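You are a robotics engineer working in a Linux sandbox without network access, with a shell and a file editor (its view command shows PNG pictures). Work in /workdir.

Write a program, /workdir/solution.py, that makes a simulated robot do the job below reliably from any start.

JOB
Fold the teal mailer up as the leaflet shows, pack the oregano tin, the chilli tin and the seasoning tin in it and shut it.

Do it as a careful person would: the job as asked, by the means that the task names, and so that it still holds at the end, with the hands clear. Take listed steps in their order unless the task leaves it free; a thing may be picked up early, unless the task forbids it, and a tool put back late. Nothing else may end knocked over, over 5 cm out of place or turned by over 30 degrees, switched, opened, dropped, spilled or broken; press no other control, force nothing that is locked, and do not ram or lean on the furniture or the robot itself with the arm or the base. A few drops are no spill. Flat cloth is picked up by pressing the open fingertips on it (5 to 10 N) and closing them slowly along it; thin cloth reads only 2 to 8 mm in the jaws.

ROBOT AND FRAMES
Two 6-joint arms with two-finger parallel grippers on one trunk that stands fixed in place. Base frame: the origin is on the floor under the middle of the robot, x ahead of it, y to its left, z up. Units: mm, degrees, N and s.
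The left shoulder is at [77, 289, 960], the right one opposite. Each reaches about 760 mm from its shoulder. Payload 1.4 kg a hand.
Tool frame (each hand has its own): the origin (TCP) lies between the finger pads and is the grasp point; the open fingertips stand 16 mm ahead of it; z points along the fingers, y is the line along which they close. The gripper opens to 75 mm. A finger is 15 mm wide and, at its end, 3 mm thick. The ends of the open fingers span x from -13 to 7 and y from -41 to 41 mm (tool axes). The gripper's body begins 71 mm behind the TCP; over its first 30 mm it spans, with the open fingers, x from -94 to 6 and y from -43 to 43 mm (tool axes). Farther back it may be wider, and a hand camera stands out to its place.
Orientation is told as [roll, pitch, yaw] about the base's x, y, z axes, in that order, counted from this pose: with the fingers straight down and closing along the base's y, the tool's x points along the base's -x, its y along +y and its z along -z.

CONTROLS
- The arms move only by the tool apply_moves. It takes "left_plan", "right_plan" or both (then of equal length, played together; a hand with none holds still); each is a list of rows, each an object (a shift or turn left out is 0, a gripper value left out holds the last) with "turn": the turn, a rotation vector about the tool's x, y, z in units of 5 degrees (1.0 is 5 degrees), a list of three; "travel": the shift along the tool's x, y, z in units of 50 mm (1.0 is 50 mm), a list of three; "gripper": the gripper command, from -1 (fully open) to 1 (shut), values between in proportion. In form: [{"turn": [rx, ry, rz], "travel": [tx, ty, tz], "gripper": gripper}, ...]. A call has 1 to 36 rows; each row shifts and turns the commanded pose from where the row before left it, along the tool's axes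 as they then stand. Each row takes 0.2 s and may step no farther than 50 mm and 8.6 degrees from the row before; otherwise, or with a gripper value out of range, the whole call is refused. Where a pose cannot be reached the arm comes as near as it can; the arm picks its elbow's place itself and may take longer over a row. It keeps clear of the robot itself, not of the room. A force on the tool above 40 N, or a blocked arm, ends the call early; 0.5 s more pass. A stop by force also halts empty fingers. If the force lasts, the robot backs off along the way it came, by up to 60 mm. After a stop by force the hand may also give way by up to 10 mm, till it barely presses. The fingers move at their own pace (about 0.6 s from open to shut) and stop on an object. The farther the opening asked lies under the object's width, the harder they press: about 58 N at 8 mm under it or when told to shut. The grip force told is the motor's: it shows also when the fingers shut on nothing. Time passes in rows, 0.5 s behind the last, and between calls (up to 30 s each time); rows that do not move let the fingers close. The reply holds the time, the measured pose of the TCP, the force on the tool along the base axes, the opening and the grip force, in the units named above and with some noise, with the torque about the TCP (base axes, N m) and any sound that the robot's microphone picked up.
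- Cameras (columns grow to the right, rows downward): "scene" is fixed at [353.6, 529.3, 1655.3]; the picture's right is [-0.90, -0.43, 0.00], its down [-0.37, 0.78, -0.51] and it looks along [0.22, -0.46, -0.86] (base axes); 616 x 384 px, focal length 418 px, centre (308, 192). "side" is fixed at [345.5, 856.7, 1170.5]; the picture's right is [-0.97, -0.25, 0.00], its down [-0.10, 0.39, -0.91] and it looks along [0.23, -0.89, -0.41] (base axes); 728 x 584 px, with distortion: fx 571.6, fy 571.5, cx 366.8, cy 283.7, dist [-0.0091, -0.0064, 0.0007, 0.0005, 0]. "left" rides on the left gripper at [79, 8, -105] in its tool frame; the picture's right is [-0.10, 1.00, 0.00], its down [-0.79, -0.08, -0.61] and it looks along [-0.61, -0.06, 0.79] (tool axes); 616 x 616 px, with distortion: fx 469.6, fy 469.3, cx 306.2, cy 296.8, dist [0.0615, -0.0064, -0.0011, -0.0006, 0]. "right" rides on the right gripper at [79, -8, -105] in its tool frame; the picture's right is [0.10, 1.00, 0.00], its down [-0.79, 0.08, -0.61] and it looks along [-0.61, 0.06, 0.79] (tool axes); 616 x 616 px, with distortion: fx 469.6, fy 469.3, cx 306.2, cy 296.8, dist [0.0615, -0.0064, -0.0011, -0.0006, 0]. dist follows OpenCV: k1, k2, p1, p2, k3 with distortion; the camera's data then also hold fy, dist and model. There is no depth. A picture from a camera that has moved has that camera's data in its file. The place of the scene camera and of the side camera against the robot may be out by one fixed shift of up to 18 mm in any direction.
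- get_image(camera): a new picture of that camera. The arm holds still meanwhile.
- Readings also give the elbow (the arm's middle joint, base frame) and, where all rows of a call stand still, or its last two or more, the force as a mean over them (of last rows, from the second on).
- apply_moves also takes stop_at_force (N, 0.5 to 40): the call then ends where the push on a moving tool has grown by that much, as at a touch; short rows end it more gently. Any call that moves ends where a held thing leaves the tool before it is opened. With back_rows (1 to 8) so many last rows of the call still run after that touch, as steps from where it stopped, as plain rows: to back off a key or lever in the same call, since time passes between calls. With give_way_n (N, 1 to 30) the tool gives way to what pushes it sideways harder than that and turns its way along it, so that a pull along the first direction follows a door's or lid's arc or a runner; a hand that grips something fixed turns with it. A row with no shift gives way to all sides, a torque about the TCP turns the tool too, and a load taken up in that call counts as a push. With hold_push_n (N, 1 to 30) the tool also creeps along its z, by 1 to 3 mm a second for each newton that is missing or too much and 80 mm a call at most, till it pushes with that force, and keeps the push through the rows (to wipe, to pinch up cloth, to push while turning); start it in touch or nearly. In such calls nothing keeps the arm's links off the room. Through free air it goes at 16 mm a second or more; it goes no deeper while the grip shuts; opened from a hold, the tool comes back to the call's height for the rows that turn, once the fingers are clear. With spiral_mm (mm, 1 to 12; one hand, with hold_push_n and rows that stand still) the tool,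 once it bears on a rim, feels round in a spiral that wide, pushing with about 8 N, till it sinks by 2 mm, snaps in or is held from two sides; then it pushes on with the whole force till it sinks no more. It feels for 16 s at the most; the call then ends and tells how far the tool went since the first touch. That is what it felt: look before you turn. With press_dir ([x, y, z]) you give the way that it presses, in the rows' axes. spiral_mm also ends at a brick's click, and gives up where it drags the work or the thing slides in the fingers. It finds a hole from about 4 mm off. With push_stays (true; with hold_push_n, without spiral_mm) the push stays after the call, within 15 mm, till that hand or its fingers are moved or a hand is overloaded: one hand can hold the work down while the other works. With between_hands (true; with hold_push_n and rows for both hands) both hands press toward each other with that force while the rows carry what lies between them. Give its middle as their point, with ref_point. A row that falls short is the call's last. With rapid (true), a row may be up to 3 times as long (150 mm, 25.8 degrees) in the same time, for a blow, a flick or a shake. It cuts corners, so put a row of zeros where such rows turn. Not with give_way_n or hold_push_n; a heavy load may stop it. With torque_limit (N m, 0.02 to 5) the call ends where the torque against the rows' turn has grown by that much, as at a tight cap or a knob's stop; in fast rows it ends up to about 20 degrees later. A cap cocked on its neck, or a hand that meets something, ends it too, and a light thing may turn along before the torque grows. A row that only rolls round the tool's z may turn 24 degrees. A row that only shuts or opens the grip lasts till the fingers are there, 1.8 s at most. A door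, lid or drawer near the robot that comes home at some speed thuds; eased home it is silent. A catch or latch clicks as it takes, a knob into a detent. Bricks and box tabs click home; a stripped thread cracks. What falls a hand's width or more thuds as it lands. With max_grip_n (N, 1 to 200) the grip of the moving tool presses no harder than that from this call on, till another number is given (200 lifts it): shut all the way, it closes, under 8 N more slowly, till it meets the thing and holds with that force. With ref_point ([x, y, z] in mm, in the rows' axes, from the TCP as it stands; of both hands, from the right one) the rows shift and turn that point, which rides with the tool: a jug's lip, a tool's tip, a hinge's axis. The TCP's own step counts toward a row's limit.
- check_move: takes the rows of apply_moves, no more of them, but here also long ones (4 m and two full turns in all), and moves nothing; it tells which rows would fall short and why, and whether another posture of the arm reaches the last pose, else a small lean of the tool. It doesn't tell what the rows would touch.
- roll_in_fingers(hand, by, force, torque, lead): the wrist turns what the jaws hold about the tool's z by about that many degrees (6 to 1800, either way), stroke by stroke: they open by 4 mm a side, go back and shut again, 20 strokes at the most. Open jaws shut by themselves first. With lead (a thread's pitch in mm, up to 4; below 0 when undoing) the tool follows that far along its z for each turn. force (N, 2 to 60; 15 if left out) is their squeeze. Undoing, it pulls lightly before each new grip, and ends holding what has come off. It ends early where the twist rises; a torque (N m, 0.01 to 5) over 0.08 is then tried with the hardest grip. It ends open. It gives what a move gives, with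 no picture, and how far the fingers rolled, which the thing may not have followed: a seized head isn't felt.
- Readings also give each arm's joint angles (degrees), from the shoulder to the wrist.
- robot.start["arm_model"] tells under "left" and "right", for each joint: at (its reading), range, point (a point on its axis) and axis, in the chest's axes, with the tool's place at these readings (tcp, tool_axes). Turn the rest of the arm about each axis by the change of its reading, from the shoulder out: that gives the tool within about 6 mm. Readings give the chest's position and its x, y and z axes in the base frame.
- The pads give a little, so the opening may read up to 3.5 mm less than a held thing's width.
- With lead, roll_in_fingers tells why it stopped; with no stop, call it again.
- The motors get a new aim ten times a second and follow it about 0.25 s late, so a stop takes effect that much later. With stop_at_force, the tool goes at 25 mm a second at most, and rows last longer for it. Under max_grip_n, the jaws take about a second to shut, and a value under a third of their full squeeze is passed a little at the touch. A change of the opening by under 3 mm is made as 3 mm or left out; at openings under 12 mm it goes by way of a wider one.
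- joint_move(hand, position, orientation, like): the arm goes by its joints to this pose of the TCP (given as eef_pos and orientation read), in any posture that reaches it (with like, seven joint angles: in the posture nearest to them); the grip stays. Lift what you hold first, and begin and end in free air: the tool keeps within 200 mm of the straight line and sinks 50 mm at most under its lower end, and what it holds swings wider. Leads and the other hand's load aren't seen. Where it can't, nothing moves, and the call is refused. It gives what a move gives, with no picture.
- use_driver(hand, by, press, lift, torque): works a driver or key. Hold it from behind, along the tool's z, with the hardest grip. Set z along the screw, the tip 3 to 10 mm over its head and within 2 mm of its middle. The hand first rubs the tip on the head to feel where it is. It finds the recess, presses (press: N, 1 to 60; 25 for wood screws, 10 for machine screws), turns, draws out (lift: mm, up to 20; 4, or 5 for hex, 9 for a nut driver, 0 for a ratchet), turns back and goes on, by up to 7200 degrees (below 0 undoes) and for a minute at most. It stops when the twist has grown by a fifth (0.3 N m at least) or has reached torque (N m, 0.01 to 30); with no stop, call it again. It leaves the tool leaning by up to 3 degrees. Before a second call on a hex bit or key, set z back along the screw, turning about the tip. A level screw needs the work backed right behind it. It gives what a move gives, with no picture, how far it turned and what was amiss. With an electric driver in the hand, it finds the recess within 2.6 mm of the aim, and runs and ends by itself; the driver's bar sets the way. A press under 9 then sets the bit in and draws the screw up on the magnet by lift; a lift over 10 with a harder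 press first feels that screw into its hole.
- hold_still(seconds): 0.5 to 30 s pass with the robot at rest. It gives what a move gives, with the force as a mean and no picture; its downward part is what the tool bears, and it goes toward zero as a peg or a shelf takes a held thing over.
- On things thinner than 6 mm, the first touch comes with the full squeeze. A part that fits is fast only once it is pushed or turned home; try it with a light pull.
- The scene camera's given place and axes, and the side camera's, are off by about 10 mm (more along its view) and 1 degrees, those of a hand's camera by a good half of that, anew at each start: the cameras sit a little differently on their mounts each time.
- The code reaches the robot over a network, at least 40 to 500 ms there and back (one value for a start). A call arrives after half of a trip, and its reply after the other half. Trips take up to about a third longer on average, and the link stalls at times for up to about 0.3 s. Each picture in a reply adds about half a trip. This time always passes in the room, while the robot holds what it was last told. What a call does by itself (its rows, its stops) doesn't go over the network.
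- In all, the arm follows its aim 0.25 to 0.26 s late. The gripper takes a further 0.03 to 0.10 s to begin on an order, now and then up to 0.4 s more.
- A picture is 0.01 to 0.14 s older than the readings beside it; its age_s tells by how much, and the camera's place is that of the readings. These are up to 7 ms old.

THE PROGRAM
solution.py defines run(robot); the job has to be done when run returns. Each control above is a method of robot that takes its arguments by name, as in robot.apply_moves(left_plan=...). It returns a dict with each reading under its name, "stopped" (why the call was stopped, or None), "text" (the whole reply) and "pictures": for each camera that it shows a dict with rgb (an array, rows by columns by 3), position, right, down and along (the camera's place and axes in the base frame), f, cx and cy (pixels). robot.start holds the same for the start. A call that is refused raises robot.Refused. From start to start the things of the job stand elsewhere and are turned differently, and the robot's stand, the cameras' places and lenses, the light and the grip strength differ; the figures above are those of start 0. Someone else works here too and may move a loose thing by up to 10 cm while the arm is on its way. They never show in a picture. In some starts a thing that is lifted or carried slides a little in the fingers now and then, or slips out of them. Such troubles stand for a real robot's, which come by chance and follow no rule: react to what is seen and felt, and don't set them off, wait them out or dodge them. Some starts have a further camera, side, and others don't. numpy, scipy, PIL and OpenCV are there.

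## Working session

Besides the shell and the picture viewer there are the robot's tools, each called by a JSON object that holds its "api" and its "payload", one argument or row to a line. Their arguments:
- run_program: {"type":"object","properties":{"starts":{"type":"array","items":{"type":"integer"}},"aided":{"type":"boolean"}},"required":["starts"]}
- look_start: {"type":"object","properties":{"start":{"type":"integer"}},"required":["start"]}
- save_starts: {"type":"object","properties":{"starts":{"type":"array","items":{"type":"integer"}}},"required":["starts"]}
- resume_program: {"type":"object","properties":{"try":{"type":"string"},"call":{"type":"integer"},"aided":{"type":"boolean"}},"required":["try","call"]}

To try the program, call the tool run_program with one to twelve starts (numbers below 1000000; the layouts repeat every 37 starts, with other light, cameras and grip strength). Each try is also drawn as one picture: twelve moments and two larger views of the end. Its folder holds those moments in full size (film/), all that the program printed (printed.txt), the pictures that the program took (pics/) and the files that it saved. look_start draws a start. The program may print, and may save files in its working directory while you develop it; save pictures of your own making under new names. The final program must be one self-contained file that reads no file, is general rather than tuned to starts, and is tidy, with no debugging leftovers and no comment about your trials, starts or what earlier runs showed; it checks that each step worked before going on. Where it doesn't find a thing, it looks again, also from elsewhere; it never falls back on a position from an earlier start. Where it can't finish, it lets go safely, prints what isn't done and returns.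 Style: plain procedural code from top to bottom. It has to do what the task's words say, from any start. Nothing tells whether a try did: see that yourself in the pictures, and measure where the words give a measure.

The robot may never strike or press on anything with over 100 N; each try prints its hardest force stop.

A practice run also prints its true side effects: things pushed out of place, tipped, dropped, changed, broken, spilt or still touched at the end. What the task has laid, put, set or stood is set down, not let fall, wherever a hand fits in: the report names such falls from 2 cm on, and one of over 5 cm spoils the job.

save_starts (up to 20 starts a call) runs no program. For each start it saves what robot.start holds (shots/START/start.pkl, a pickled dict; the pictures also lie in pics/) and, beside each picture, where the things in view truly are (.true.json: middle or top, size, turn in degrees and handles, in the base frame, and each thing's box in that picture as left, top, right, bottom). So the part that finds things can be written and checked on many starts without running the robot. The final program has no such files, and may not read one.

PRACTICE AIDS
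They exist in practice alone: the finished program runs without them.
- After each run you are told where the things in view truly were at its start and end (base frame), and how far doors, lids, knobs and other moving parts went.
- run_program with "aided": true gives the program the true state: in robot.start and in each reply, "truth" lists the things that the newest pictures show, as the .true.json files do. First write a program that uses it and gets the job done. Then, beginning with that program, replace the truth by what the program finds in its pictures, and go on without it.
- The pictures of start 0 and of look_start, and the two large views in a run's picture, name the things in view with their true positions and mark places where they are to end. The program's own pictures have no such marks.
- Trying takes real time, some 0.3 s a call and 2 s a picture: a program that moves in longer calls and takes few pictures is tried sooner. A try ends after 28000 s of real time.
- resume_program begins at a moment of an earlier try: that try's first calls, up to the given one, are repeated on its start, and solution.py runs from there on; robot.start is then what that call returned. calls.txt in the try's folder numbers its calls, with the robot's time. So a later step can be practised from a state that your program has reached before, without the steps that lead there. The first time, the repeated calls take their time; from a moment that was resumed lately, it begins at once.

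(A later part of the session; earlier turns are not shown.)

```bash
cd /workdir && wc -l src/*.py && cat src/f_sides.py
```

```text
   175 src/a_base.py
   316 src/b_vision.py
   433 src/c_motion.py
   264 src/d_place.py
   194 src/e_fold.py
   315 src/f_sides.py
   153 src/g_tins.py
   205 src/h_lid.py
    80 src/i_job.py
   120 src/x_debug.py
  2255 total


# ---------------------------------------------------------------- the ears and the side walls

def holding_path(point, axes):
    """Where a hand that grips a wall at a point comes from, where it is, and where it aims when it presses down."""
    return [step_to(point + 60 * Z, axes), step_to(point, axes), step_to(point - 50 * axes[:, 2] * (1, 1, 0), axes)]


def gripping_path(hand, wall):
    """How a hand takes the front wall, there also upright, or the side wall at its own end."""
    s = -SIDE[hand]
    if wall == 'side':
        return holding_path(A(95 * s, -18, 40), tool_axes(lean(Y, 36), -Y))
    x, slant = (62, 32) if wall == 'front' else (30, 5)
    return holding_path(A(x * s, -59, 38), tool_axes(lean(-s * X, slant), s * X))


def follow_holder():
    """Takes the mailer's place from where the hand that holds it has got to."""
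    hand, point, axes, force = S['holder']
    tip, now = tip_now(hand, force=-force * Z)
    spin, (origin, F) = turn_of(now @ axes.T)[2], mailer_frame()
    S['place'] = np.r_[(origin + F @ (tip - Rz(spin) @ point))[:2], S['place'][2] + spin]
    S['rest'] = reading(hand)


def grip_wall(hand, wall):
    """Takes a standing wall between the fingers; the other hand then lets go of the mailer."""
    path = gripping_path(hand, wall)
    point, axes = path[1]['point'], path[1]['axes']
    thinnest, thickest = (6, 13) if wall == 'side' else (.8, 6)
    if 'holder' in S:
        make_way(hand, [path])
    for _ in range(4):
        top = point if wall == 'side' else on('front', {}, point[0], -112, CARD / 2) * (1, 1, 0) + point[2] * Z
        place = S['place']
        hover(hand, top + 60 * Z, axes, opening(40))
        if 'holder' not in S and look(hand, slack=(2., .7)) and apart(S['place'], place) > 14:
            continue
        sweep({hand: [step_to(top, axes, rows=5), step_to(point, axes, opening(16), rows=4), step_to(point, axes, SHUT, rows=4)]})
        if thinnest < S['reply'][hand + '_width'] < thickest:
            break
        sweep({hand: [step_to(point, axes, opening(40), rows=4), step_to(point + 60 * Z, axes)]})
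        look_side(hand, {'front': 3.})
    else:
        raise GiveUp('the %s wall cannot be gripped' % wall)
    miss = (tip_now(hand)[0] - point) * (1, 1, 0)
    if 'holder' in S:
        drop_wall()
    S['holder'] = hand, point + miss - miss @ axes[:, 1] * axes[:, 1], axes, 0
    S['angles']['front'] = 90
    follow_holder()


def press_down(force, lift=0.):
    """Presses the held mailer on the table, or lifts it."""
    hand, point, axes, before = S['holder']
    sweep({hand: [step_to(point + lift * Z, axes, rows=4, force=-press * Z) for press in (min(force, before), force)]})
    S['holder'] = hand, point, axes, force
    if force and S['reply'][hand + '_width'] < .8:
        raise GiveUp('the mailer has slipped out of the fingers')
    if not lift:
        follow_holder()


def carry(way):
    """Slides the held mailer along a way."""
    hand, point, axes, _ = S['holder']
    press_down(0, 5)
    move({hand: [(*in_room(point + 5 * Z, axes, place=place), None) for place in way]}, step=12., swing=4.)
    S['place'] = way[-1]
    press_down(3)


def drop_wall():
    """Lets go of the wall that is held."""
    press_down(0)
    hand, point, axes, _ = S.pop('holder')
    del S['rest']
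    sweep({hand: [step_to(point, axes, opening(34), rows=3), step_to(point + 45 * Z - 10 * axes[:, 2], axes)]})


def carrying_ways(places, grip):
    """For each of many places, the best of a straight and some bowed ways there, and the room on it for the mailer and its holder."""
    shares, rim = np.linspace(0, 1, 15)[:, None], card_points(S['angles'])
    bows = np.array([(0, 0, 0), (0, 40, 0), (-40, 0, 0), (-50, 50, 0), (30, 60, 0)])[:, None, None]
    ways = S['place'] + shares * (places - S['place'])[:, None] + bows * sin(180 * shares)
    rooms = np.array([[room_for(bowed, rim) + 4 for bowed in ways], reach(S['holder'][0], ways.reshape(-1, 3), grip).reshape(ways.shape[:3]) + 10])
    least = (rooms.min(-1) - np.minimum(rooms[..., 0] - 14, 0)).min(0).clip(None, 14)
    return ways[least.argmax(0), np.arange(len(places))], least.max(0)


def make_way(hand, plans, then={}):
    """Slides the held mailer to where a hand can best follow one of these plans and, if it can be, what comes then; tells which."""
    holder, point, axes, _ = S['holder']
    places, grip = np.r_[S['place'][None], PLACES], holding_path(point, axes)
    base = fitness(places, {holder: grip}).clip(None, 14)
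    rooms = np.array([np.minimum(base, reach(hand, places, plan)) for plan in plans])
    liking = 7 * (np.arange(len(places)) == 0) - .012 * apart(places, S['place'])
    liking += sum(.6 * reach(next_hand, places, plan).clip(0, 12) for next_hand, plan in then.items())
    few = np.argsort(-rooms.max(0) - liking)[:250]
    ways, room = carrying_ways(places[few], grip)
    best = np.argmax(np.minimum(rooms.max(0)[few], room) + liking[few])
    LOG('make_way', hand, rooms[:, few[best]].argmax(), places[few[best]], '%.1f way %.1f' % (rooms[:, few[best]].max(), room[best]), (ways[best][7] - (ways[best][0] + ways[best][-1]) / 2)[:2].round(), __import__('inspect').stack()[1].function)
    if few[best]:
        park(OTHER[holder])
        carry(ways[best])
        look_side(OTHER[holder], {})
    return rooms[:, few[best]].argmax()


def take_hold(hand, wall, stopgap):
    """Takes a wall in a hand, unless it has one; where there is no room for that, another grip moves the mailer first."""
    path = gripping_path(hand, wall)
    if 'holder' not in S and reach(hand, S['place'][None], path)[0] < 0:
        grip_wall(*stopgap)
        if stopgap[0] == hand:
            make_way(hand, [path])
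            drop_wall()
    if 'holder' not in S or S['holder'][0] != hand:
        grip_wall(hand, wall)


def look_side(hand, free, guesses=({},)):
    """Looks down on the hand's own end of the mailer."""
    inspect(hand, A(-70 * SIDE[hand], 10, 40), A(.3 * SIDE[hand], .25, -.9), {'back': 3., 'lid': 4., **free}, guesses, (3., 1.2))


# The hand's rake, slew and slant at -10, 40, 90 and 150 degrees of an ear, when it is upright and when it lies low.
EAR_POSTURES = {'front': ([(0, 18, 20)] * 4, [(0, -38, 46), (0, -35, 46), (0, -15, 46), (0, 3, 46)]),
                'back': ([(12, 18, 28), (6, 14, 28), (14, 10, 24), (22, 0, 12)], [(0, 5, 46), (0, 0, 46), (3, -28, 46), (22, -35, 28)])}


def ear_path(hand, wall, angles, low, rest=-48):
    """The way of a fingertip on the outer face of an ear that springs toward an angle of rest."""
    s, name = -SIDE[hand], wall + ' ear ' + hand[0].upper()
    path = []
    for angle in angles:
        rake, slew, slant = (np.interp(angle, (-10, 40, 90, 150), column) for column in zip(*EAR_POSTURES[wall][low]))
        axes = Rx(rake) @ Rz(s * slew) @ tool_axes(lean(-s * X, slant), -Y if low else -s * X)
        normal = inward(name, {wall: 88, name: angle})
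        point = on(name, {wall: 88, name: angle}, *((132 * s, 82) if wall == 'back' else (135 * s, -82)), -1.5)
        path.append(step_to(point, axes, SHUT, 2, np.clip((angle - rest) / 22, 0, .8 + abs(angle) / 55) * normal, TIP + 5 * X * np.clip(3 * axes[:, 0] @ normal, -1, 1)))
    return path


def beside(hand, w, height=0.):
    """A waypoint moved out to the hand's own side, clear of the ears and wings."""
    return {**w, 'point': A(-190 * SIDE[hand], w['point'][1], w['point'][2] + height), 'force': np.zeros(3), 'rows': 1}


def fold_ear(hand, wall, end):
    """Folds an ear far in and holds it there, so that it springs back to about square."""
    name = wall + ' ear ' + hand[0].upper()
    start = S['angles'][name] if not -13 < S['angles'][name] < 40 else -13

    def plans(low):
        way_in = ear_path(hand, wall, (min(start - 25, 55),), low, start)
        way_out = ear_path(hand, wall, np.linspace(end, 60, 5), low, 85)
        return ([beside(hand, way_in[0], 70), beside(hand, way_in[0])] + way_in, ear_path(hand, wall, np.linspace(start + 8, end, 10 if start < 40 else 6), low, start - 15),
                way_out + [beside(hand, way_out[-1]), beside(hand, way_out[-1], 70)])

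    way_in, path, way_out = plans(make_way(hand, [sum(plans(low), []) for low in (False, True)]))
    press_down(14)
    hover(hand, way_in[0]['point'], way_in[0]['axes'], SHUT, way_in[0]['at'])
    braced(hand, way_in)
    swing(hand, path, 6)
    call('hold_still', seconds=5)
    braced(hand, way_out)
    S['angles'][name] = 88


def roll_path(hand, y=-22, shut=False):
    """The way of the fingers that raise a side wall and roll it over: one follows the inner wall, one backs the outer."""
    s, side = -SIDE[hand], hand[0].upper()
    stages = np.array([(10, 4, 52), (25, 12, 52), (38, 20, 50), (51, 27, 48), (64, 34, 46), (77, 42, 44), (88, 52, 40), (90, 70, 32),
                       (90, 88, 23), (90, 105, 15), (90, 122, 9), (90, 138, 4), (90, 153, 1), (90, 167, 0)], float)
    path = []
    for outer, roll, slope in stages:
        angles = {'outer ' + side: outer, 'top ' + side: roll / 2, 'inner ' + side: roll / 2}
        point, normal = on('inner ' + side, angles, 211 * s, y, -1), inward('inner ' + side, angles)
        width = np.interp(outer, (38, 64), (0, 0 if shut else 60)) if outer < 80 else (103 - s * point[0]) / cos(slope)
        axes = Rx(np.interp(slope, (5, 35), (12, 0))) @ tool_axes(lean(-s * X, slope), -Y)
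        force = (1.2 + roll / 45) * normal
        force -= s * X * max(0, 220 + s * np.cross(point - 98 * s * X, force)[1]) / 60 * (roll > 80)
        path.append(step_to(point, axes, opening(width), 2, force, fingertip(axes, width, -s * X)))
    return path


def lift_side(hand):
    """Goes under the side wall while the other hand lifts the mailer, and bends it up far enough to stay off the table."""
    s, path = -SIDE[hand], roll_path(hand, shut=True)[:5]
    under = [step_to((x * s, -26, z), path[0]['axes'], SHUT, rows) for x, z, rows in ((262, 70, 1), (258, 8, 1), (216, 6, 4))]
    make_way(hand, [under + path])
    hover(hand, under[0]['point'], under[0]['axes'])
    press_down(0, 34)
    sweep({hand: under})
    press_down(12)
    swing(hand, path, 6)
    braced(hand, [step_to(w['point'], w['axes'], rows=2) for w in path[:0:-1]] + [step_to((255 * s, -22, 60), path[0]['axes'])])


def nudging_path(hand, angles, x=124):
    """The way of a fingertip behind a wing of the lid, while the back wall has these angles."""
    s = -SIDE[hand]
    return [step_to(on('wing ' + hand[0].upper(), {'back': back}, x * s, 195, -2), tool_axes(lean(-s * X, 50), -Y), SHUT, 2, at=TIP + 5 * X) for back in angles]


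def right_back_wall(hand, end):
    """Swings the back wall upright by pushing on a wing of the lid from behind."""
    start = S['angles']['back']
    w = nudging_path(hand, [start - 14], 175)[0]
    path = nudging_path(hand, (start - 14, start, 90, (90 + end) / 2, end, end, (90 + end) / 2, 90, 80, 70)) + nudging_path(hand, [70], 180)
    make_way(hand, [[w] + path], {hand: sum(rolling_plans(hand), [])})
    press_down(12)
    hover(hand, w['point'], w['axes'])
    braced(hand, path)


def rolling_plans(hand):
    """The way to a side wall, the way that rolls it over, and its end.  A wall that has curled is raised from behind."""
    s, side, path = -SIDE[hand], hand[0].upper(), roll_path(hand)[1:]
    way_in = [step_to((x * s, -22, z), path[0]['axes'], SHUT, rows) for x, z, rows in ((255, 70, 1), (245, 40, 1), (200, 40, 3))]
    end = [step_to((85 * s, -22, z), path[-1]['axes'], opening(38)) for z in (5, 85)]
    if S['angles'].get('outer ' + side, 0) > 75:
        return end[1:] * 2, [], end
    if S['angles'].get('top ' + side, 0) + S['angles'].get('inner ' + side, 0) > 70:
        name, axes = 'outer ' + side, tool_axes(lean(-s * X, 40), -Y)
        path = [step_to(on(name, angles, 141 * s, -22, -1), axes, opening(70), 3, .5 * k * inward(name, angles), fingertip(axes, 68, s * X))
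                for k, angles in enumerate(bending({name: 90}, 4), 1)] + path[-6:]
        way_in = [beside(hand, path[0], 40), beside(hand, path[0])]
    return way_in, path, end


def tabs_home():
    return S['heard'].count('click') > 1


def roll_side(hand):
    """Rolls the raised side wall over the ears, squeezes its tabs over their slots and strokes them in."""
    s, (way_in, path, end) = -SIDE[hand], rolling_plans(hand)
    at = lambda x, z, width, rows, down=0: step_to((x * s, -22, z), end[0]['axes'], opening(width), rows, -down * Z)
    make_way(hand, [way_in + path + end])
    press_down(12)
    hover(hand, way_in[0]['point'], way_in[0]['axes'], way_in[0]['grip'], way_in[0]['at'])
    braced(hand, way_in[1:])
    swing(hand, path, 7)
    for attempt in range(3):
        braced(hand, [at(85, 20, 38, 3), at(85, 7, 38, 5, 3 + 3 * attempt)])
        if tip_now(hand)[0][2] > 35:
            break
        for width in (22, 12, 0):
            braced(hand, [at(101 - max(width, 12) / 2, 8, width, 4)])
        if S['reply'][hand + '_width'] < 12:
            x = s * tip_now(hand)[0][0]
            for _ in range(3):
                if not tabs_home():
                    sweep({hand: [at(x, 8, 17, 4), at(x, 29, 17, 4)]}, max_grip_n=7)
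                    braced(hand, [at(x, 29, 0, 10)])
                    drag = min(2 * S['reply'][hand + '_grasp_force'], 22)
                    braced(hand, [at(x, 10, 0, 8, drag), at(x, 10, 0, 3, drag + 4)])
            break
    sweep({hand: [at(95, max(tip_now(hand)[0][2], 8), 34, 4)]}, max_grip_n=200)
    braced(hand, [at(96, 85, 34, 1)])


def seat_tabs(hand):
    """Presses on the top of a rolled side wall till its tabs are home."""
    axes, point = roll_path(hand)[-1]['axes'], A(-93.5 * SIDE[hand], -10, 66)
    hover(hand, point + 25 * Z, axes)
    braced(hand, [step_to(point + height * Z, axes, rows=4, force=-force * Z) for height, force in ((0, 0), (0, 16), (0, 16), (0, 0), (25, 0))])


def fold_ears(hand):
    """Folds in both ears at the hand's own end of the mailer, so far that the side wall can rise beside them."""
    ears = {wall: wall + ' ear ' + hand[0].upper() for wall in ('front', 'back')}
    ends, least = {'front': 156, 'back': 152}, {'front': 85, 'back': 76}
    for attempt in range(7):
        wall = next((wall for wall in ears if S['angles'][ears[wall]] < least[wall] - 3 * (attempt > 3)), None)
        if wall is None:
            return
        fold_ear(hand, wall, ends[wall])
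        ends[wall] = min(ends[wall] + 5, 166)
        look_side(hand, {**dict.fromkeys(ears.values(), 6.), ears[wall]: 8.}, [{ears[wall]: angle} for angle in (0, 45, 70, 90)])
    raise GiveUp('the %s ears do not stay in' % hand)


def build_side(hand):
    """Rolls the side wall at the hand's own end over the ears, with the back wall upright so that its ear stays under it."""
    side = hand[0].upper()
    outer, top, inner = (name + side for name in ('outer ', 'top ', 'inner '))
    free, rolled = dict.fromkeys((outer, top, inner), 6.), lambda *angles: dict(zip((outer, top, inner), angles))
    S['heard'], nudges, seatings = '', 0, 0
    for _ in range(12):
        if S['angles'].get(outer, 0) < 14:
            fold_ears(hand)
            lift_side(hand)
            look_side(hand, {**free, 'front ear ' + side: 5.}, [rolled(0, 0, 0), rolled(20, 4, 4), rolled(35, 8, 8)])
        elif S['angles']['back'] < (84 if nudges < 2 else 80):
            nudges += 1
            right_back_wall(hand, 110 if nudges < 2 else 115)
            look_side(hand, {}, [{'back': angle} for angle in (75, 85, 92)])
        else:
            nudges = 0
            roll_side(hand)
            if not tabs_home():
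                look_side(hand, free, [rolled(90, 80, 100), rolled(55, 25, 25), rolled(55, 45, 50), rolled(30, 8, 8)])
            if tabs_home() or S['angles'][outer] > 75:
                S['angles'].update({**rolled(90, 80, 100), 'front ear ' + side: 90, 'back ear ' + side: 90})
                seat_tabs(hand)
                seatings += 1
                if tabs_home() or seatings > 2:
                    return
    raise GiveUp('the %s side wall does not lock' % hand)
```

```bash
cd /workdir && cat src/c_motion.py
```

```text
# ---------------------------------------------------------------- moving

# Points of a hand, in the tool's frame: camera, gripper body and wrist.
HAND_POINTS = np.array([[104, -20, -105], [104, 20, -105], [79, 0, -85], [79, 0, -125], [-94, -45, -62], [-94, 45, -62],
                        [6, -58, -71], [6, 58, -71], [-80, 0, -170], [-8, 0, -170], [-44, 40, -170], [-44, -40, -170]], float)
# A finger's rim as x, thickness and z; and balls round the gripper's body, its motor and its camera as x, y, z and radius.
FINGER = [(0, 0, 14), (-4, 1, 0), (4, 4, -14), (-24, 4, -14), (4, 8, -38), (-43, 8, -38), (-68, 11, -54)]
HAND_BALLS = [(x, y, -77, 15) for x in (-81, -44, -7) for y in (-32, 0, 32)] + [(-44, 0, z, 33) for z in (-115, -155, -195)] \
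    + [(20, 0, -130, 9), (50, 0, -125, 9), (89, 0, -118, 26)]


def mailer_frame(place=None):
    x, y, yaw = S['place'] if place is None else place
    return A(x, y, TABLE), Rz(yaw)


def in_room(point, axes, at=TIP, place=None):
    """The TCP pose that puts the tool's point 'at' on a point of the mailer's frame."""
    origin, F = mailer_frame(place)
    return origin + F @ (np.array(point, float) - axes @ at), F @ axes


def tip_now(hand, at=TIP, force=(0, 0, 0)):
    """Where a point of the tool is now while it pushes with a force, and the tool's axes, in the mailer's frame."""
    origin, F = mailer_frame()
    p, R = bearing(hand, *true_pose(hand, *reading(hand)), -F @ force, at, False)
    return F.T @ (p + R @ at - origin), F.T @ R


def margin(hand, p, R):
    """How much room a TCP pose leaves to the arm's limits, the robot's body and the table; below 0 it is not to be had."""
    points = p[..., None, :] + HAND_POINTS @ np.swapaxes(R, -1, -2)
    tilt = turn(S['error'][hand][21:24])
    own = lambda point: shoulder(hand) + (point - shoulder(hand) - S['error'][hand][18:21]) @ tilt
    body = ((own(points) - (174, 0, 800))[..., ::2] * (.5, -.5)).max(-1)
    return np.minimum(inverse(hand, own(p), tilt.T @ R)[1], np.minimum(body, (points[..., 2] - TABLE - 5) * 2).min(-1))


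def call(control, **arguments):
    """Uses one of the robot's controls, and notes what was heard meanwhile."""
    reply = getattr(S['robot'], control)(**arguments)
    S['heard'] += reply['text']
    if control != 'get_image':
        S['reply'] = reply
    return reply


def rows_along(start, aims):
    """The rows that take a hand from a pose through others, each with its grip."""
    return [{'travel': (R0.T @ (p - p0) / 50).tolist(), 'turn': (turn_of(R0.T @ R) / 5).tolist(), **({} if grip is None else {'gripper': float(grip)})}
            for (p0, R0, *_), (p, R, grip) in zip([start] + aims, aims)]


def steps_between(start, end, step, swing):
    return max(np.linalg.norm(end[0] - start[0]) / step, np.linalg.norm(turn_of(start[1].T @ end[1])) / swing)


def move(plans, step=25., swing=6., **options):
    """Plays lists of (position, axes, grip[, rows]) in the room's frame, one list a hand, all in step; tells whether it got through.

    It goes on after a row that falls only a little short.
    """
    for hand, plan in plans.items():
        clear_the_way(hand, plan, 3)
    aims = {h: [S['aim'][h]] for h in plans}
    for k in range(max(map(len, plans.values()))):
        goals = {h: plan[min(k, len(plan) - 1)] for h, plan in plans.items()}
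        ends = {h: reading_for(h, *goal[:2]) for h, goal in goals.items()}
        count = int(np.ceil(max(max(steps_between(aims[h][-1], ends[h], step, swing), *goals[h][3:], 1) for h in plans) - 1e-6))
        for h in plans:
            (p, R), (end, axes) = aims[h][-1][:2], ends[h]
            aims[h] += [(p + share * (end - p), R @ turn(share * turn_of(R.T @ axes)), goals[h][2]) for share in np.linspace(0, 1, count + 1)[1:]]
    aims = {h: own[1:] for h, own in aims.items()}
    while any(aims.values()):
        left = max(map(len, aims.values()))
        size = int(np.ceil(left / np.ceil(left / 36)))
        reply = call('apply_moves', **{h + '_plan': rows_along(S['aim'][h], aims[h][:size]) for h in plans}, **options)
        short = {h: int(row) for h, row in re.findall(r'(left|right) hand out of reach.*?row (\d+)', reply['text']) if h in plans}
        size = min(short.values(), default=size)
        for h in plans:
            S['aim'][h] = reading(h) if reply['stopped'] or h in short else aims[h][size - 1][:2]
        if reply['stopped'] or any(steps_between(S['aim'][h], aims[h][size - 1], 45 - step, 8.5 - swing) > 1 for h in short):
            return False
        aims = {h: own[size:] for h, own in aims.items()}
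    return True


def bearing(hand, p, R, force, at=TIP, motors=True, torque=(0, 0, 0)):
    """The pose to aim at so that the soft arm, held up at p and R, pushes with a force at a point of the tool."""
    q = inverse(hand, p, R)[0]
    p0, R0, points, axes = forward(hand, q)
    give = S['error'][hand][12:18].clip(0) + motors * np.degrees(1 / STIFFNESS)
    p1, R1 = forward(hand, q + (np.cross(axes, p0 + R0 @ at - points) @ force + axes @ torque) / 1000 * give)[:2]
    return p + p1 - p0, R1 @ R0.T @ R


def step_to(point, axes, grip=None, rows=1, force=(0, 0, 0), at=TIP, torque=(0, 0, 0)):
    """A waypoint in the mailer's frame: where the tool's point 'at' goes, and the force it is to push with there."""
    return {'point': np.array(point, float), 'axes': axes, 'grip': grip, 'rows': rows, 'force': np.array(force, float), 'at': at, 'torque': torque}


def sweep(plans, **options):
    """Moves the hands through their waypoints, in step."""
    F = mailer_frame()[1]
    return move({h: [(*bearing(h, *in_room(w['point'], w['axes'], w['at']), F @ w['force'], w['at'], True, F @ w['torque']), w['grip'], w['rows'])
                     for w in plan] for h, plan in plans.items()}, **options)


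def hover(hand, point, axes, grip=SHUT, at=TIP):
    """Brings a hand to where its work begins, in the mailer's frame."""
    fly(hand, *in_room(point, axes, at), grip)
    if np.linalg.norm(tip_now(hand, at)[0] - point) > 30:
        raise GiveUp('the %s hand does not get to the mailer' % hand)


def arm_balls(hand, p, R, width):
    """Centres and radii of balls that cover a hand, its forearm and the motor that stands out from its wrist, for TCP poses."""
    local = np.array([(x, s * (width / 2 + thick), z, 3) for s in (-1, 1) for x, thick, z in FINGER] + HAND_BALLS)
    q = inverse(hand, p, R)[0][..., None]
    ahead, pitch = X * cos(q[..., 0, :]) - Y * sin(q[..., 0, :]) * SIDE[hand], q[..., 1:4, :].sum(-2) - 90
    elbow = shoulder(hand) + ahead * (20 + 264 * sin(q[..., 1, :])) + Z * 264 * cos(q[..., 1, :])
    wrist = p - R @ WRIST_TO_TCP
    motor = np.linspace(wrist, wrist + 64 * (ahead * sin(pitch) + Z * cos(pitch)), 3, axis=-2)[..., 1:, :]
    forearm = np.linspace(wrist - 74 * (ahead * cos(pitch) - Z * sin(pitch)), elbow, 5, axis=-2)
    return np.concatenate([p[..., None, :] + local[:, :3] @ np.swapaxes(R, -1, -2), forearm, motor], -2), np.r_[local[:, 3], [42] * 5, 33, 33]


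def arm_gap(hand, p, R, width):
    """How far an arm stays, at TCP poses, from where the robot would stop it for the other arm."""
    other, (balls, radii) = OTHER[hand], arm_balls(hand, p, R, width)
    return np.min([(np.linalg.norm(balls - centre, axis=-1) - radii).min(-1) - radius - 25
                   for centre, radius in zip(*arm_balls(other, *true_pose(other, *reading(other)), S['reply'][other + '_width']))], 0)


def clearance(hand, p, R, width=None):
    """How far an arm stays, at TCP poses, from the mailer, from other things, from the other arm and from its own limits."""
    width, (origin, F) = S['reply'][hand + '_width'] if width is None else width, mailer_frame()
    balls, radii = arm_balls(hand, p, R, width)
    card = cKDTree(np.concatenate([FACES[name] @ turned.T + shift for name, (turned, shift) in panel_poses(S['angles']).items()]))
    things = np.minimum(np.maximum(room_at(balls), balls[..., 2] - TABLE - 25), room_at(balls, np.inf))
    gaps = (np.minimum(card.query((balls - origin) @ F)[0], things) - radii).min(-1)
    return np.minimum(np.minimum(gaps, arm_gap(hand, p, R, width)), 2.5 * margin(hand, p, R))


def flight(hand, p, R, attempt):
    """Poses on a clear way to a pose: off the start, across with the wrist's joints turning evenly, and onto the goal.

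    Both corners of the way are shifted and tilted at random, ever closer round the best so far, until it is clear.
    """
    p0, R0 = true_pose(hand, *S['aim'][hand])
    q0, q1 = inverse(hand, p0, R0)[0], inverse(hand, p, R)[0]
    across = np.r_[[0] * 6, np.linspace(0, 1, int(max(np.linalg.norm(p - p0) / 25, abs(q1 - q0).max() / 6)) + 3), [1] * 6][:, None]
    aside = np.minimum(np.minimum(np.arange(len(across)), np.arange(len(across))[::-1]) / 6, 1)[:, None]
    even = np.array([forward(hand, q)[1] for q in q0 + across * (q1 - q0)])
    random, corners, best = np.random.default_rng(0), np.zeros((1, 2, 6)), 0
    for tries, size, rise in ((1, 0, 0), (150, 45, 45), (300, 100, 50), *((150, size, 0) for size in (60, 45, 30, 20, 12)))[attempt:]:
        shifts = random.normal(size=(tries, 2, 6)) * size * (1, 1, 1, .12, .12, .12) + (0, 0, rise, 0, 0, 0)
        corners = corners[best] + shifts * (np.arange(tries) + rise > 0)[:, None, None]
        detours = aside * np.c_[1 - across, across] @ corners
        ways = p0 + across * (p - p0) + detours[..., :3]
        turns = Rotation.from_rotvec(detours[..., 3:].reshape(-1, 3), degrees=True).as_matrix().reshape(tries, -1, 3, 3) @ even
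        clear = clearance(hand, ways, turns)
        gone = np.cumsum(np.linalg.norm(np.diff(ways, axis=1, prepend=ways[:, :1]), axis=-1), 1)
        wanted = np.minimum(np.minimum(clear[:, :1] + .15 * gone, clear[:, -1:] + .15 * (gone[:, -1:] - gone)) - 2, 18)
        lack = (wanted - clear).max(1).clip(0)
        best = np.argmin(lack + .01 * gone[:, -1])
        if lack[best] < 3:
            break
    LOG('   fly', hand, 'size', size, 'lack %.0f' % lack[best], 'ends', clear[best, [0, -1]], [f.function for f in __import__('inspect').stack()[2:5]]) if size or clear[best, -1] < 5 else 0
    return list(zip(ways[best], turns[best]))[6:-6] + [(p, R)] * (size > 0)


def clear_the_way(hand, poses, gap):
    """Parks the other hand if it has only been looking and is within a gap of these poses."""
    S['idle'].discard(hand)
    if OTHER[hand] in S['idle'] and arm_gap(hand, *(np.array([pose[k] for pose in poses]) for k in (0, 1)), 40).min() < gap:
        park(OTHER[hand])


def fly(hand, p, R, grip=None):
    """Goes to a pose through free air, and once more by a wider way if the hand did not get there."""
    for attempt in range(3):
        clear_the_way(hand, [(p, R)], np.inf if attempt else 25)
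        move({hand: [(*pose, grip) for pose in flight(hand, p, R, attempt)]}, step=40., swing=8.3)
        S['aim'][hand], aim = reading(hand), S['aim'][hand]
        there, axes = true_pose(hand, *reading(hand))
        if np.linalg.norm(there - p) < 12 and np.linalg.norm(turn_of(axes.T @ R)) < 4:
            S['aim'][hand] = aim
            return True
    return False


def park(hand, grip=None):
    """Takes a hand out of the way, to its own side."""
    return fly(hand, A(300, 40 + 440 * SIDE[hand], TABLE + 200), tool_axes(lean(X, 15), -X), grip)


# ---------------------------------------------------------------- looking

# How far the mailer's place and turn may be off after it was pushed about.
ASTRAY = 15., 6.


def snap(camera):
    """A new view: the picture, where its camera truly is, and how far that may be off."""
    pic = colours(dict(call('get_image', camera=camera)['pictures'][camera]))
    if camera not in HANDS:
        return (pic, *camera_pose(pic), (15., 1.5))
    eye, axes = camera_pose(pic)
    pic['mount'] = S['mount'][camera]
    R = axes @ pic['mount'][1].T
    pic['reading'] = eye - R @ pic['mount'][0], R
    return hand_view(camera, pic)


def hand_view(hand, pic):
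    return (pic, *mounted(pic, true_pose(hand, *pic['reading']), S['error'][hand]), (1., .25))


def mounted(pic, pose, error):
    """The pose of a hand's camera when the TCP has this pose."""
    p, R = pose
    return p + R @ (pic['mount'][0] + error[24:27]), R @ turn(error[27:30]) @ pic['mount'][1]


def fingertip_pixel(pics, error):
    """Where the end of the shut fingers stands out against the card, or None."""
    u, v = np.int32(pixels(pics[0], tip_in_camera(pics[0], error)))
    finger = np.mean([~pic['card'][v - 25:v + 30, u - 30:u + 31] for pic in pics], 0) > .7
    rows = np.flatnonzero(finger.sum(1) >= 4)
    if len(pics) < 5 or not len(rows) or not 3 < rows[0] < 45:
        return None
    return A(u - 30 + np.nonzero(finger[rows[0] + 1:rows[0] + 5])[1].mean(), v - 25 + rows[0] - .5)


def tip_in_camera(pic, error):
    eye, axes = mounted(pic, (np.zeros(3), np.eye(3)), error)
    return (A(4.8, 0, 15.5) - eye) @ axes


def solve_arm(hand, shots):
    """The arm's errors that best explain where its camera was found in pictures of the blank, and what is left over."""
    pics = [pic for pic, _ in shots]
    postures = [posture(hand, *pic['reading']) for pic in pics]
    weights = [np.linalg.inv(np.linalg.cholesky(fit['cov'][3:, 3:] + np.diag([.5] * 3 + [.1] * 3) ** 2)) for _, fit in shots]
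    tip = fingertip_pixel(pics, S['error'][hand])

    def residuals(error):
        parts = []
        for (pic, fit), (q, torques), weight in zip(shots, postures, weights):
            eye, axes = mounted(pic, erring_pose(hand, q, torques, error), error)
            parts.append(weight @ np.r_[fit['cameras'][0][0] - eye, turn_of(fit['cameras'][0][1] @ axes.T)])
        if tip is not None:
            parts.append(pixels(pics[0], tip_in_camera(pics[0], error)) - tip)
        return np.r_[np.concatenate(parts), (error - ERROR_MEAN) / ERROR_SIZE]

    result = least_squares(residuals, S['error'][hand], x_scale=ERROR_SIZE, loss='soft_l1', f_scale=2., max_nfev=8)
    return result.x, np.sqrt((result.fun[:6 * len(shots)].reshape(-1, 6) ** 2).mean(1))


def camera_from_blank(view, spread):
    """Fits a camera's pose to the flat blank at its known place; None if the picture does not bear that out."""
    pic, eye, axes, _ = view
    best = fit_mailer([(pic, eye, axes, spread)], S['place'], {}, slack=(.01, .01), reaches=(30, 20, 12, 7, 4, 3))
    if best['good'] < .75 * best['seen']:
        _, x, y, yaw = match_blank([view], S['place'][:2], 70, S['place'][2] + np.arange(-10, 11, 2), 4.)
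        back = Rz(S['place'][2] - yaw)
        moved = (pic, mailer_frame()[0] + back @ (eye - A(x, y, TABLE)), back @ axes, spread)
        best = max(best, fit_mailer([moved], S['place'], {}, slack=(.01, .01), reaches=(20, 12, 7, 4, 3, 3)), key=lambda f: f['score'])
    return best if best['good'] > max(60, .7 * best['seen']) else None


def viewpoints(hand, count=5000):
    """Random poses over the flat blank that the arm can take, and from which its camera sees much of the rim."""
    random, (origin, F) = np.random.default_rng(0), mailer_frame()
    p = origin + random.uniform((-170, -170, 65), (170, 170, 170), (count, 3))
    toward, slant, around = random.uniform((-180, 0, -110), (180, 45, 110), (count, 3)).T[..., None]
    around = around + atan(*(shoulder(hand) - origin)[1::-1])
    R = tool_axes(lean(X * cos(toward) + Y * sin(toward), slant), X * cos(around) + Y * sin(around))
    eye, sight = p + R @ (79, 0, -105), R @ (-.45, 0, .89)
    spot = (eye + sight * (TABLE - eye[:, 2:]) / np.minimum(sight[:, 2:], -.01) - origin) @ F
    points = p[:, None] + HAND_POINTS @ np.swapaxes(R, 1, 2)
    sees = (sight[:, 2] < -.6) & (abs(spot[:, 0]) < 150) & (abs(spot[:, 1] - 65) < 135)
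    free = (points[..., 0].max(1) < origin[0] + 190) & (points[..., 2].min(1) > TABLE + 60) & (margin(hand, p, R) > 12)
    return list(zip(p[sees & free], R[sees & free]))


def calibration_poses(hand, count):
    """A tour of viewpoints that are as unlike each other as the arm allows."""
    pool = [(p, R, inverse(hand, p, R)[0] * (2, 2, 1.5, 1, 1.3, .7)) for p, R in viewpoints(hand)]
    if len(pool) < count:
        raise GiveUp('the %s hand cannot look at the blank' % hand)
    chosen = [max(pool, key=lambda c: c[0][2] - 150 * (c[1] @ (-.45, 0, .89))[2])]
    while len(chosen) < count:
        chosen.append(max(pool, key=lambda c: min(np.linalg.norm(c[2] - d[2]) for d in chosen)))
    tour = [chosen.pop(0)]
    while chosen:
        tour.append(chosen.pop(int(np.argmin([np.linalg.norm(c[2] - tour[-1][2]) for c in chosen]))))
    return [pose[:2] for pose in tour]


def calibrate(hand, count=12):
    """Learns how the arm and its camera are off by looking at the flat blank from many sides; tells whether the pictures agree."""
    shots, S['error'][hand] = [], ERROR_MEAN.copy()
    for pose in calibration_poses(hand, count):
        fly(hand, *pose, SHUT)
        view = snap(hand)
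        fit = camera_from_blank(view, (25., 5.) if len(shots) < 3 else (12., 4.))
        if fit:
            shots.append((view[0], fit))
            S['error'][hand], misfit = solve_arm(hand, shots)
    LOG('cal', hand, len(shots), shots and misfit.round(1), [f['good'] for _, f in shots], '\n', np.array2string(S['error'][hand], precision=2))
    if len(shots) < .7 * count or (misfit > 2.5).sum() > 2:
        return False
    S['error'][hand] = solve_arm(hand, [shot for shot, off in zip(shots, misfit) if off <= 2.5])[0]
    S['pictures'][hand] = [pic for pic, _ in shots]
    return True


def begin(robot):
    S.clear()
    S.update(robot=robot, reply=robot.start, heard='', idle=set(), angles={}, tins={}, pictures={}, slips={h: [] for h in HANDS},
             error={h: ERROR_MEAN.copy() for h in HANDS}, aim={h: reading(h, robot.start) for h in HANDS}, mount={})
    for hand in HANDS:
        if hand in robot.start.get('pictures', {}):
            (p, R), (eye, axes) = reading(hand), camera_pose(robot.start['pictures'][hand])
            S['mount'][hand] = R.T @ (eye - p), R.T @ axes


def best_fit(views, place, guesses, free, slack):
    """The fit to edges and outline that comes out best, starting from each guess."""
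    fits = []
    for guess in guesses:
        matched = match_outline(views, place, guess, free)
        for angles in (guess, matched) if strain(matched, guess, free) else [guess]:
            fit = fit_mailer(views, place, angles, free, slack)
            fit['mismatch'] = mismatch(views, fit['place'], fit['angles'])
            fit['score'] -= .1 * fit['mismatch'] + strain(fit['angles'], guess, free)
            fit['fine'] = fit['good'] > max(25, .55 * fit['seen']) and fit['mismatch'] < 700 * len(views)
            fits.append(fit)
    return max(fits, key=lambda f: f['score'])


def believe(views, free, guesses, slack):
    """Corrects the mailer's place and the free creases by these views; tells whether they showed those most in doubt."""
    guesses = [{**S['angles'], **guess} for guess in guesses]
    fit = best_fit(views, S['place'], guesses, free, slack)
    if not fit['fine']:
        fit = best_fit(views, S['place'], [fit['angles']], {**dict.fromkeys(list(PANELS)[1:], 3.), **free}, slack)
    if (slack == ASTRAY or not fit['fine']) and 'holder' not in S:
        fit = max(fit, *(best_fit(views, match_place(views, S['place'], guess), [guess], free, ASTRAY) for guess in guesses), key=lambda f: f['score'])
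    SEEN(views, fit, guesses, free, slack)
    if not fit['fine']:
        return False
    if 'holder' in S:
        (holder, point, axes, force), (old, F), (new, G) = S['holder'], mailer_frame(), mailer_frame(fit['place'])
        S['holder'] = holder, G.T @ (old + F @ point - new), G.T @ F @ axes, force
    S['place'], S['angles'] = fit['place'], fit['angles']
    return all(fit['doubt'][name] < .75 * size for name, size in free.items() if size >= 8)


def look(hand, free={}, guesses=({},), slack=(4., 1.5)):
    """Looks at the mailer from where the hand is."""
    return believe([snap(hand)], free, guesses, slack)


def inspect(hand, target, sight, free={}, guesses=({},), slack=(4., 1.5), distance=350., above=True):
    """Looks at a point of the mailer along a direction, for creases also from above, and from elsewhere if that does not tell."""
    views, pairs = [], bool(free) and above
    asides = (-3 * Z - .5 * Y, .6 * Y, -Z + .5 * Y, -.5 * Y) if above else (.3 * Y, .25 * Z, -.25 * Y)
    for attempt, aside in enumerate((0 * Z, *asides)):
        origin, F = mailer_frame()
        survey(hand, origin + F @ target, F @ (unit(sight) + aside), distance + 15 * attempt)
        views = views[-1:] * pairs + [snap(hand)]
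        if len(views) > pairs and believe(views, free, guesses, slack):
            return views[-1]
    raise GiveUp('the mailer does not look as it should')


def survey(hand, target, sight, distance=340., grip=SHUT):
    """Brings a hand's camera to look at a point of the room, as nearly along a direction as the arms allow."""
    random = np.random.default_rng(0)
    sights = unit(unit(sight) + random.normal(0, .22, (3000, 3)))
    R = tool_axes(sights, random.normal(size=(3000, 3))) @ Ry(24)
    p = target - distance * random.uniform(.85, 1.15, (3000, 1)) * sights - R @ (79, 0, -105)
    turning = abs(inverse(hand, p, R)[0] - inverse(hand, *reading(hand))[0]).max(1)
    best = np.argmax(.5 * np.minimum(clearance(hand, p, R), 30) + 25 * sights @ unit(sight) - .015 * turning)
    fly(hand, p[best], R[best], grip)
    S['idle'].add(hand)


def opening(width):
    """The gripper's command for an opening."""
    return np.clip(1 - width / 37.5, OPEN, SHUT)


def fingertip(axes, width, toward):
    """The end of the finger that lies farther toward a direction, in the tool's frame."""
    return TIP + A(0, (width / 2 + 1) * np.sign(axes[:, 1] @ toward), 0)


def hold(hand, w, force=18):
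    """Presses the mailer on the table with the shut fingertips."""
    point, axes = w['point'], w['axes']
    hover(hand, point + 60 * Z, axes)
    sweep({hand: [step_to(point + 8 * Z, axes), step_to(point, axes, rows=2), step_to(point, axes, rows=4, force=-force * Z)]})
    S['holder'] = hand, point, axes, force


def braced(hand, plan, **options):
    """Moves one hand through its waypoints while the hand that holds the mailer pushes back against it."""
    def against(w):
        _, point, axes, press = S['holder']
        force = -.7 * w['force'] * (1, 1, 0)
        return step_to(point, axes, force=force - press * Z, torque=np.cross(w['point'] - point, force) * (0, 0, 'rest' in S))

    return sweep({hand: plan, **({OTHER[hand]: [against(w) for w in plan]} if 'holder' in S else {})}, **options)


def given(point):
    """How far a point of the mailer has gone along with the fingers that grip it."""
    if 'rest' not in S:
        return np.zeros(3)
    (p0, R0), (p1, R1), F = S['rest'], reading(S['holder'][0]), mailer_frame()[1]
    return 1.3 * (F.T @ (p1 - p0) + np.cross(F.T @ np.radians(turn_of(R1 @ R0.T)), point - S['holder'][1]))


def let_go(height=90):
    """Lifts the hand that holds the mailer."""
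    hand, point, axes, _ = S.pop('holder')
    sweep({hand: [step_to(point + 4 * Z, axes, rows=4), step_to(point + height * Z, axes)]})
```

```bash
cd /workdir && diff an/src_067/f_sides.py src/f_sides.py; for r in 40 42 43 45 46 51 57 48 86 53; do echo == $r; grep -n "stopped" runs/071_start$r/log.txt | sed -e 's/| M.*stopped/ stopped/' | cut -c1-330; done
```

```text
61c61
<     if S['reply'][hand + '_width'] < .8:
---
>     if force and S['reply'][hand + '_width'] < .8:
230,231c230,231
<         path = [step_to(on(name, {name: angle}, 146 * s, -22, -1), axes, opening(70), 2, angle / 22 * inward(name, {name: angle}), fingertip(axes, 68, s * X))
<                 for angle in np.linspace(S['angles'][name], 90, 5)] + path[-6:]
---
>         path = [step_to(on(name, angles, 141 * s, -22, -1), axes, opening(70), 3, .5 * k * inward(name, angles), fingertip(axes, 68, s * X))
>                 for k, angles in enumerate(bending({name: 90}, 4), 1)] + path[-6:]
256,257c256,257
<             x, width = s * tip_now(hand)[0][0], 9.5
<             for _ in range(5):
---
>             x = s * tip_now(hand)[0][0]
>             for _ in range(3):
259,263c259,262
<                     braced(hand, [at(x, 8, 18, 2), at(x, 26, 18, 4)])
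<                     braced(hand, [at(x, 26, width, 4)])
<                     wide = S['reply'][hand + '_width'] - 9.2
<                     braced(hand, [at(x, 8, width, 8, 4)])
<                     width = np.clip(width - wide, 5.5, 10)
---
>                     sweep({hand: [at(x, 8, 17, 4), at(x, 29, 17, 4)]}, max_grip_n=7)
>                     braced(hand, [at(x, 29, 0, 10)])
>                     drag = min(2 * S['reply'][hand + '_grasp_force'], 22)
>                     braced(hand, [at(x, 10, 0, 8, drag), at(x, 10, 0, 3, drag + 4)])
265c264
<     braced(hand, [at(95, max(tip_now(hand)[0][2], 8), 34, 3)])
---
>     sweep({hand: [at(95, max(tip_now(hand)[0][2], 8), 34, 4)]}, max_grip_n=200)
303c302
<             right_back_wall(hand, 100 + 5 * min(nudges, 3))
---
>             right_back_wall(hand, 110 if nudges < 2 else 115)
== 40
362:#283 t730 L[-62.  -58.2  39.9] F[0. 0. 4.] w2.5 g56 R[ 88.9 -21.9   3.5] F[1. 1. 0.] w21.5 g6  stopped in row 4 (right hand): the held thing left the tool; the commanded pose is now the measured one
363:#284 t731 L[-62.5 -57.8  40.1] F[-0.  1.  0.] w2.5 g56 R[ 94.1 -20.8   3.5] F[ 3. -2.  1.] w12.0 g2  stopped in row 2 (right hand): the held thing left the tool; the commanded pose is now the measured one
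502:#383 t955 L[-94.7 -21.8   6.6] F[-0. -1. -0.] w11.4 g4 R[ 95.3 -15.6  43.1] F[1. 0. 0.] w8.7 g56  stopped in row 4 (left hand): the held thing left the tool; the commanded pose is now the measured one
507:#388 t966 L[-100.3  -38.7    4.7] F[-1. -0.  0.] w34.0 g0  stopped in row 2 (left hand): the force on the tool passed its limit at 165 N (the readings are from after the stop); the commanded pose is now the measured one
== 42
371:#291 t728 L[-64.4 -56.8  40. ] F[-0.  0. -1.] w2.5 g55 R[ 86.8 -21.5  10. ] F[-0. -1.  1.] w23.0 g1  stopped in row 3 (right hand): the held thing left the tool; the commanded pose is now the measured one
372:#292 t729 L[-65.5 -56.5  40.3] F[-0. -1.  0.] w2.5 g55 R[ 91.7 -22.6   7.4] F[ 1. -0.  0.] w12.5 g0  stopped in row 3 (right hand): the held thing left the tool; the commanded pose is now the measured one
509:#387 t935 L[-83.5 -24.7   4.7] F[ 1. -1. -1.] w20.5 g1 R[100.9 -15.1  44.3] F[-1.  1.  0.] w8.8 g55  stopped in row 3 (left hand): the held thing left the tool; the commanded pose is now the measured one
515:#393 t948 L[-93.9 -30.8   4.4] F[-0. -1.  0.] w31.0 g0  stopped in row 2 (left hand): the force on the tool passed its limit at 64 N (the readings are from after the stop); the commanded pose is now the measured one
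== 43
366:#284 t680 L[-62.2 -56.7  40.4] F[ 0.  1. -0.] w2.6 g56 R[ 87.2 -19.5   9.7] F[ 0. -0.  0.] w23.3 g2  stopped in row 4 (right hand): the held thing left the tool; the commanded pose is now the measured one
367:#285 t682 L[-63.2 -56.6  39.8] F[-0.  0. -0.] w2.6 g56 R[ 92.7 -18.9   9.4] F[1. 0. 0.] w10.9 g5  stopped in row 4 (right hand): the held thing left the tool; the commanded pose is now the measured one
506:#383 t882 L[-86.7 -20.6   7.2] F[-1. -0. -0.] w20.4 g9 R[ 97.9 -15.9  41.2] F[1. 0. 0.] w8.7 g56  stopped in row 4 (left hand): the held thing left the tool; the commanded pose is now the measured one
507:#384 t884 L[-90.3 -19.7   7.6] F[-0. -0.  0.] w11.1 g5 R[ 98.5 -15.7  41.3] F[ 0.  1. -0.] w8.7 g56  stopped in row 3 (left hand): the held thing left the tool; the commanded pose is now the measured one
512:#389 t894 L[-97.  -35.5   2.1] F[-2. -5.  4.] w34.2 g0  stopped in row 2 (left hand): the force on the tool passed its limit at 106 N (the readings are from after the stop); the commanded pose is now the measured one
== 45
359:#286 t720 L[-63.4 -56.3  40.5] F[0. 1. 0.] w2.4 g60 R[ 84.9 -21.8   7.1] F[-0. -1.  0.] w23.1 g1  stopped in row 3 (right hand): the held thing left the tool; the commanded pose is now the measured one
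360:#287 t722 L[-64.1 -56.2  40.1] F[-0.  1. -0.] w2.4 g60 R[ 89.2 -22.3   6.4] F[-0. -1.  1.] w11.7 g3  stopped in row 4 (right hand): the held thing left the tool; the commanded pose is now the measured one
365:#292 t734 R[ 97.7 -28.1   3.9] F[-6.  5.  0.] w27.0 g0  stopped in row 2 (right hand): the force on the tool passed its limit at 104 N (the readings are from after the stop); the commanded pose is now the measured one
493:#378 t920 L[-82.6 -24.7   4.9] F[-1. -0. -1.] w21.0 g6 R[101.6 -21.6  35.9] F[ 1.  1. -0.] w8.7 g60  stopped in row 4 (left hand): the held thing left the tool; the commanded pose is now the measured one
494:#379 t921 L[-87.  -25.9   4.5] F[ 0. -0.  2.] w11.7 g4 R[102.  -21.3  35.7] F[ 1. -0. -0.] w8.7 g60  stopped in row 3 (left hand): the held thing left the tool; the commanded pose is now the measured one
499:#384 t933 L[-93.  -35.    3.7] F[-0.  0.  1.] w33.9 g0  stopped in row 2 (left hand): the force on the tool passed its limit at 81 N (the readings are from after the stop); the commanded pose is now the measured one
== 46
390:#310 t755 L[-63.8 -59.   42.8] F[ 0.  1. -2.] w2.6 g60 R[ 91.3 -20.    8. ] F[-1.  0.  0.] w22.2 g0  stopped in row 4 (right hand): the held thing left the tool; the commanded pose is now the measured one
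530:#410 t959 L[-92.2 -20.2   4.4] F[ 0. -1. -0.] w11.5 g4 R[ 96.4 -14.3  42.8] F[-0.  0. -1.] w8.6 g60  stopped in row 3 (left hand): the held thing left the tool; the commanded pose is now the measured one
535:#415 t970 L[-98.8 -36.1   2.9] F[ 2.  5. -1.] w30.1 g0  stopped in row 2 (left hand): the force on the tool passed its limit at 73 N (the readings are from after the stop); the commanded pose is now the measured one
== 51
369:#292 t826 L[-63.7 -57.6  39.8] F[-1. -1. -1.] w2.6 g60 R[ 91.4 -23.3   7.4] F[ 0. -1. -0.] w11.2 g4  stopped in row 4 (right hand): the held thing left the tool; the commanded pose is now the measured one
374:#297 t838 R[ 97.5 -29.7   2.8] F[-7.  5.  2.] w25.8 g0  stopped in row 2 (right hand): the force on the tool passed its limit at 110 N (the readings are from after the stop); the commanded pose is now the measured one
539:#415 t1142 L[-89.4 -23.8   5.9] F[-0.  0. -0.] w11.4 g5 R[ 98.6 -20.5  33.8] F[ 0. -0.  0.] w8.6 g60  stopped in row 4 (left hand): the held thing left the tool; the commanded pose is now the measured one
718:#559 t1503 L[-94.9 -13.9  41. ] F[ 0. -0. -0.] w8.6 g60 R[ 34.   52.3 120.6] F[-0.  2.  0.] w29.1 g2  stopped in row 3 (right hand): the held thing left the tool; the commanded pose is now the measured one
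778:#605 t1653 L[-39.1  45.6 116. ] F[-0. -0.  0.] w36.0 g1 R[ 93.5 -20.9  44.4] F[-1.  1. -1.] w8.6 g60  stopped in row 2 (left hand): the held thing left the tool; the commanded pose is now the measured one
855:#658 t1807 L[ 20.9 -21.8 100. ] F[ 0. -1.  1.] w43.4 g1  stopped in row 2 (left hand): the held thing left the tool; the commanded pose is now the measured one
864:#663 t1814 L[ 18.3 -37.7  87.2] F[-1. -1.  2.] w42.9 g1  stopped in row 2 (left hand): the held thing left the tool; the commanded pose is now the measured one
== 57
402:#313 t805 L[-67.1 -56.2  38.5] F[-1. -1. -1.] w2.5 g56 R[ 86.9 -18.3   3.4] F[ 0.  0. -0.] w20.2 g6  stopped in row 4 (right hand): the held thing left the tool; the commanded pose is now the measured one
403:#314 t807 L[-68.  -56.   38.5] F[ 0.  0. -0.] w2.5 g56 R[ 91.5 -17.9   3.4] F[ 0. -1. -0.] w11.0 g4  stopped in row 2 (right hand): the held thing left the tool; the commanded pose is now the measured one
551:#420 t1044 L[-84.1 -20.5   7.8] F[-1. -1. -1.] w20.8 g12 R[ 97.6 -16.7  42.7] F[0. 1. 0.] w8.8 g56  stopped in row 4 (left hand): the held thing left the tool; the commanded pose is now the measured one
552:#421 t1046 L[-89.3 -20.6   7.5] F[-1. -2. -1.] w11.5 g3 R[ 98.7 -16.1  42.4] F[-0.  0. -1.] w8.8 g56  stopped in row 4 (left hand): the held thing left the tool; the commanded pose is now the measured one
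848:#644 t1600 L[ 20.  -14.7 115.8] F[-0. -0.  1.] w41.2 g2  stopped in row 2 (left hand): the held thing left the tool; the commanded pose is now the measured one
== 48
369:#291 t717 L[-64.2 -56.3  40.3] F[-1.  1.  1.] w2.6 g53 R[ 92.9 -19.7   6. ] F[ 1. -0. -0.] w11.4 g4  stopped in row 3 (right hand): the held thing left the tool; the commanded pose is now the measured one
507:#390 t933 L[-90.4 -21.8   7.7] F[-1. -1. -2.] w12.2 g4 R[ 96.7 -16.8  44.3] F[-0.  2. -0.] w8.8 g53  stopped in row 4 (left hand): the held thing left the tool; the commanded pose is now the measured one
590:#462 t1080 R[407.7  83.6  44.7] F[-1. -7.  0.] w21.9 g0  stopped in row 4 (right hand): the held thing left the tool; the commanded pose is now the measured one
827:#640 t1537 L[ 18.9 -33.4  89.8] F[-1. -0.  2.] w42.9 g0  stopped in row 2 (left hand): the held thing left the tool; the commanded pose is now the measured one
== 86
365:#287 t713 L[-63.9 -56.2  40.1] F[-1.  1.  0.] w2.6 g50 R[ 90.7 -20.8   5.2] F[ 2. -1.  0.] w12.0 g4  stopped in row 4 (right hand): the held thing left the tool; the commanded pose is now the measured one
507:#386 t930 L[-87.  -24.8   3.6] F[-1.  1. -0.] w11.7 g4 R[101.8 -13.3  43.4] F[ 0.  0. -0.] w8.6 g49  stopped in row 4 (left hand): the held thing left the tool; the commanded pose is now the measured one
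792:#597 t1456 L[ 19.6 -33.4  80.6] F[0. 0. 0.] w42.6 g0  stopped in row 2 (left hand): the held thing left the tool; the commanded pose is now the measured one
== 53
389:#306 t764 L[-61.  -57.   40.9] F[-0. -1. -1.] w2.7 g52 R[ 94.2 -19.7  10.1] F[-4.  2. -1.] w11.4 g4  stopped in row 4 (right hand): the held thing left the tool; the commanded pose is now the measured one
537:#413 t992 L[-90.3 -22.5   4.1] F[-1. -0. -1.] w11.7 g4 R[ 98.7 -16.4  42.6] F[-1.  1. -0.] w8.7 g52  stopped in row 3 (left hand): the held thing left the tool; the commanded pose is now the measured one
841:#647 t1558 L[ 19.7 -28.9  97.1] F[ 0. -1. -0.] w42.9 g2  stopped in row 3 (left hand): the held thing left the tool; the commanded pose is now the measured one
848:#650 t1562 L[ 19.5 -36.1  80.7] F[-0. -0. -1.] w42.6 g0  stopped in row 2 (left hand): the held thing left the tool; the commanded pose is now the measured one
```

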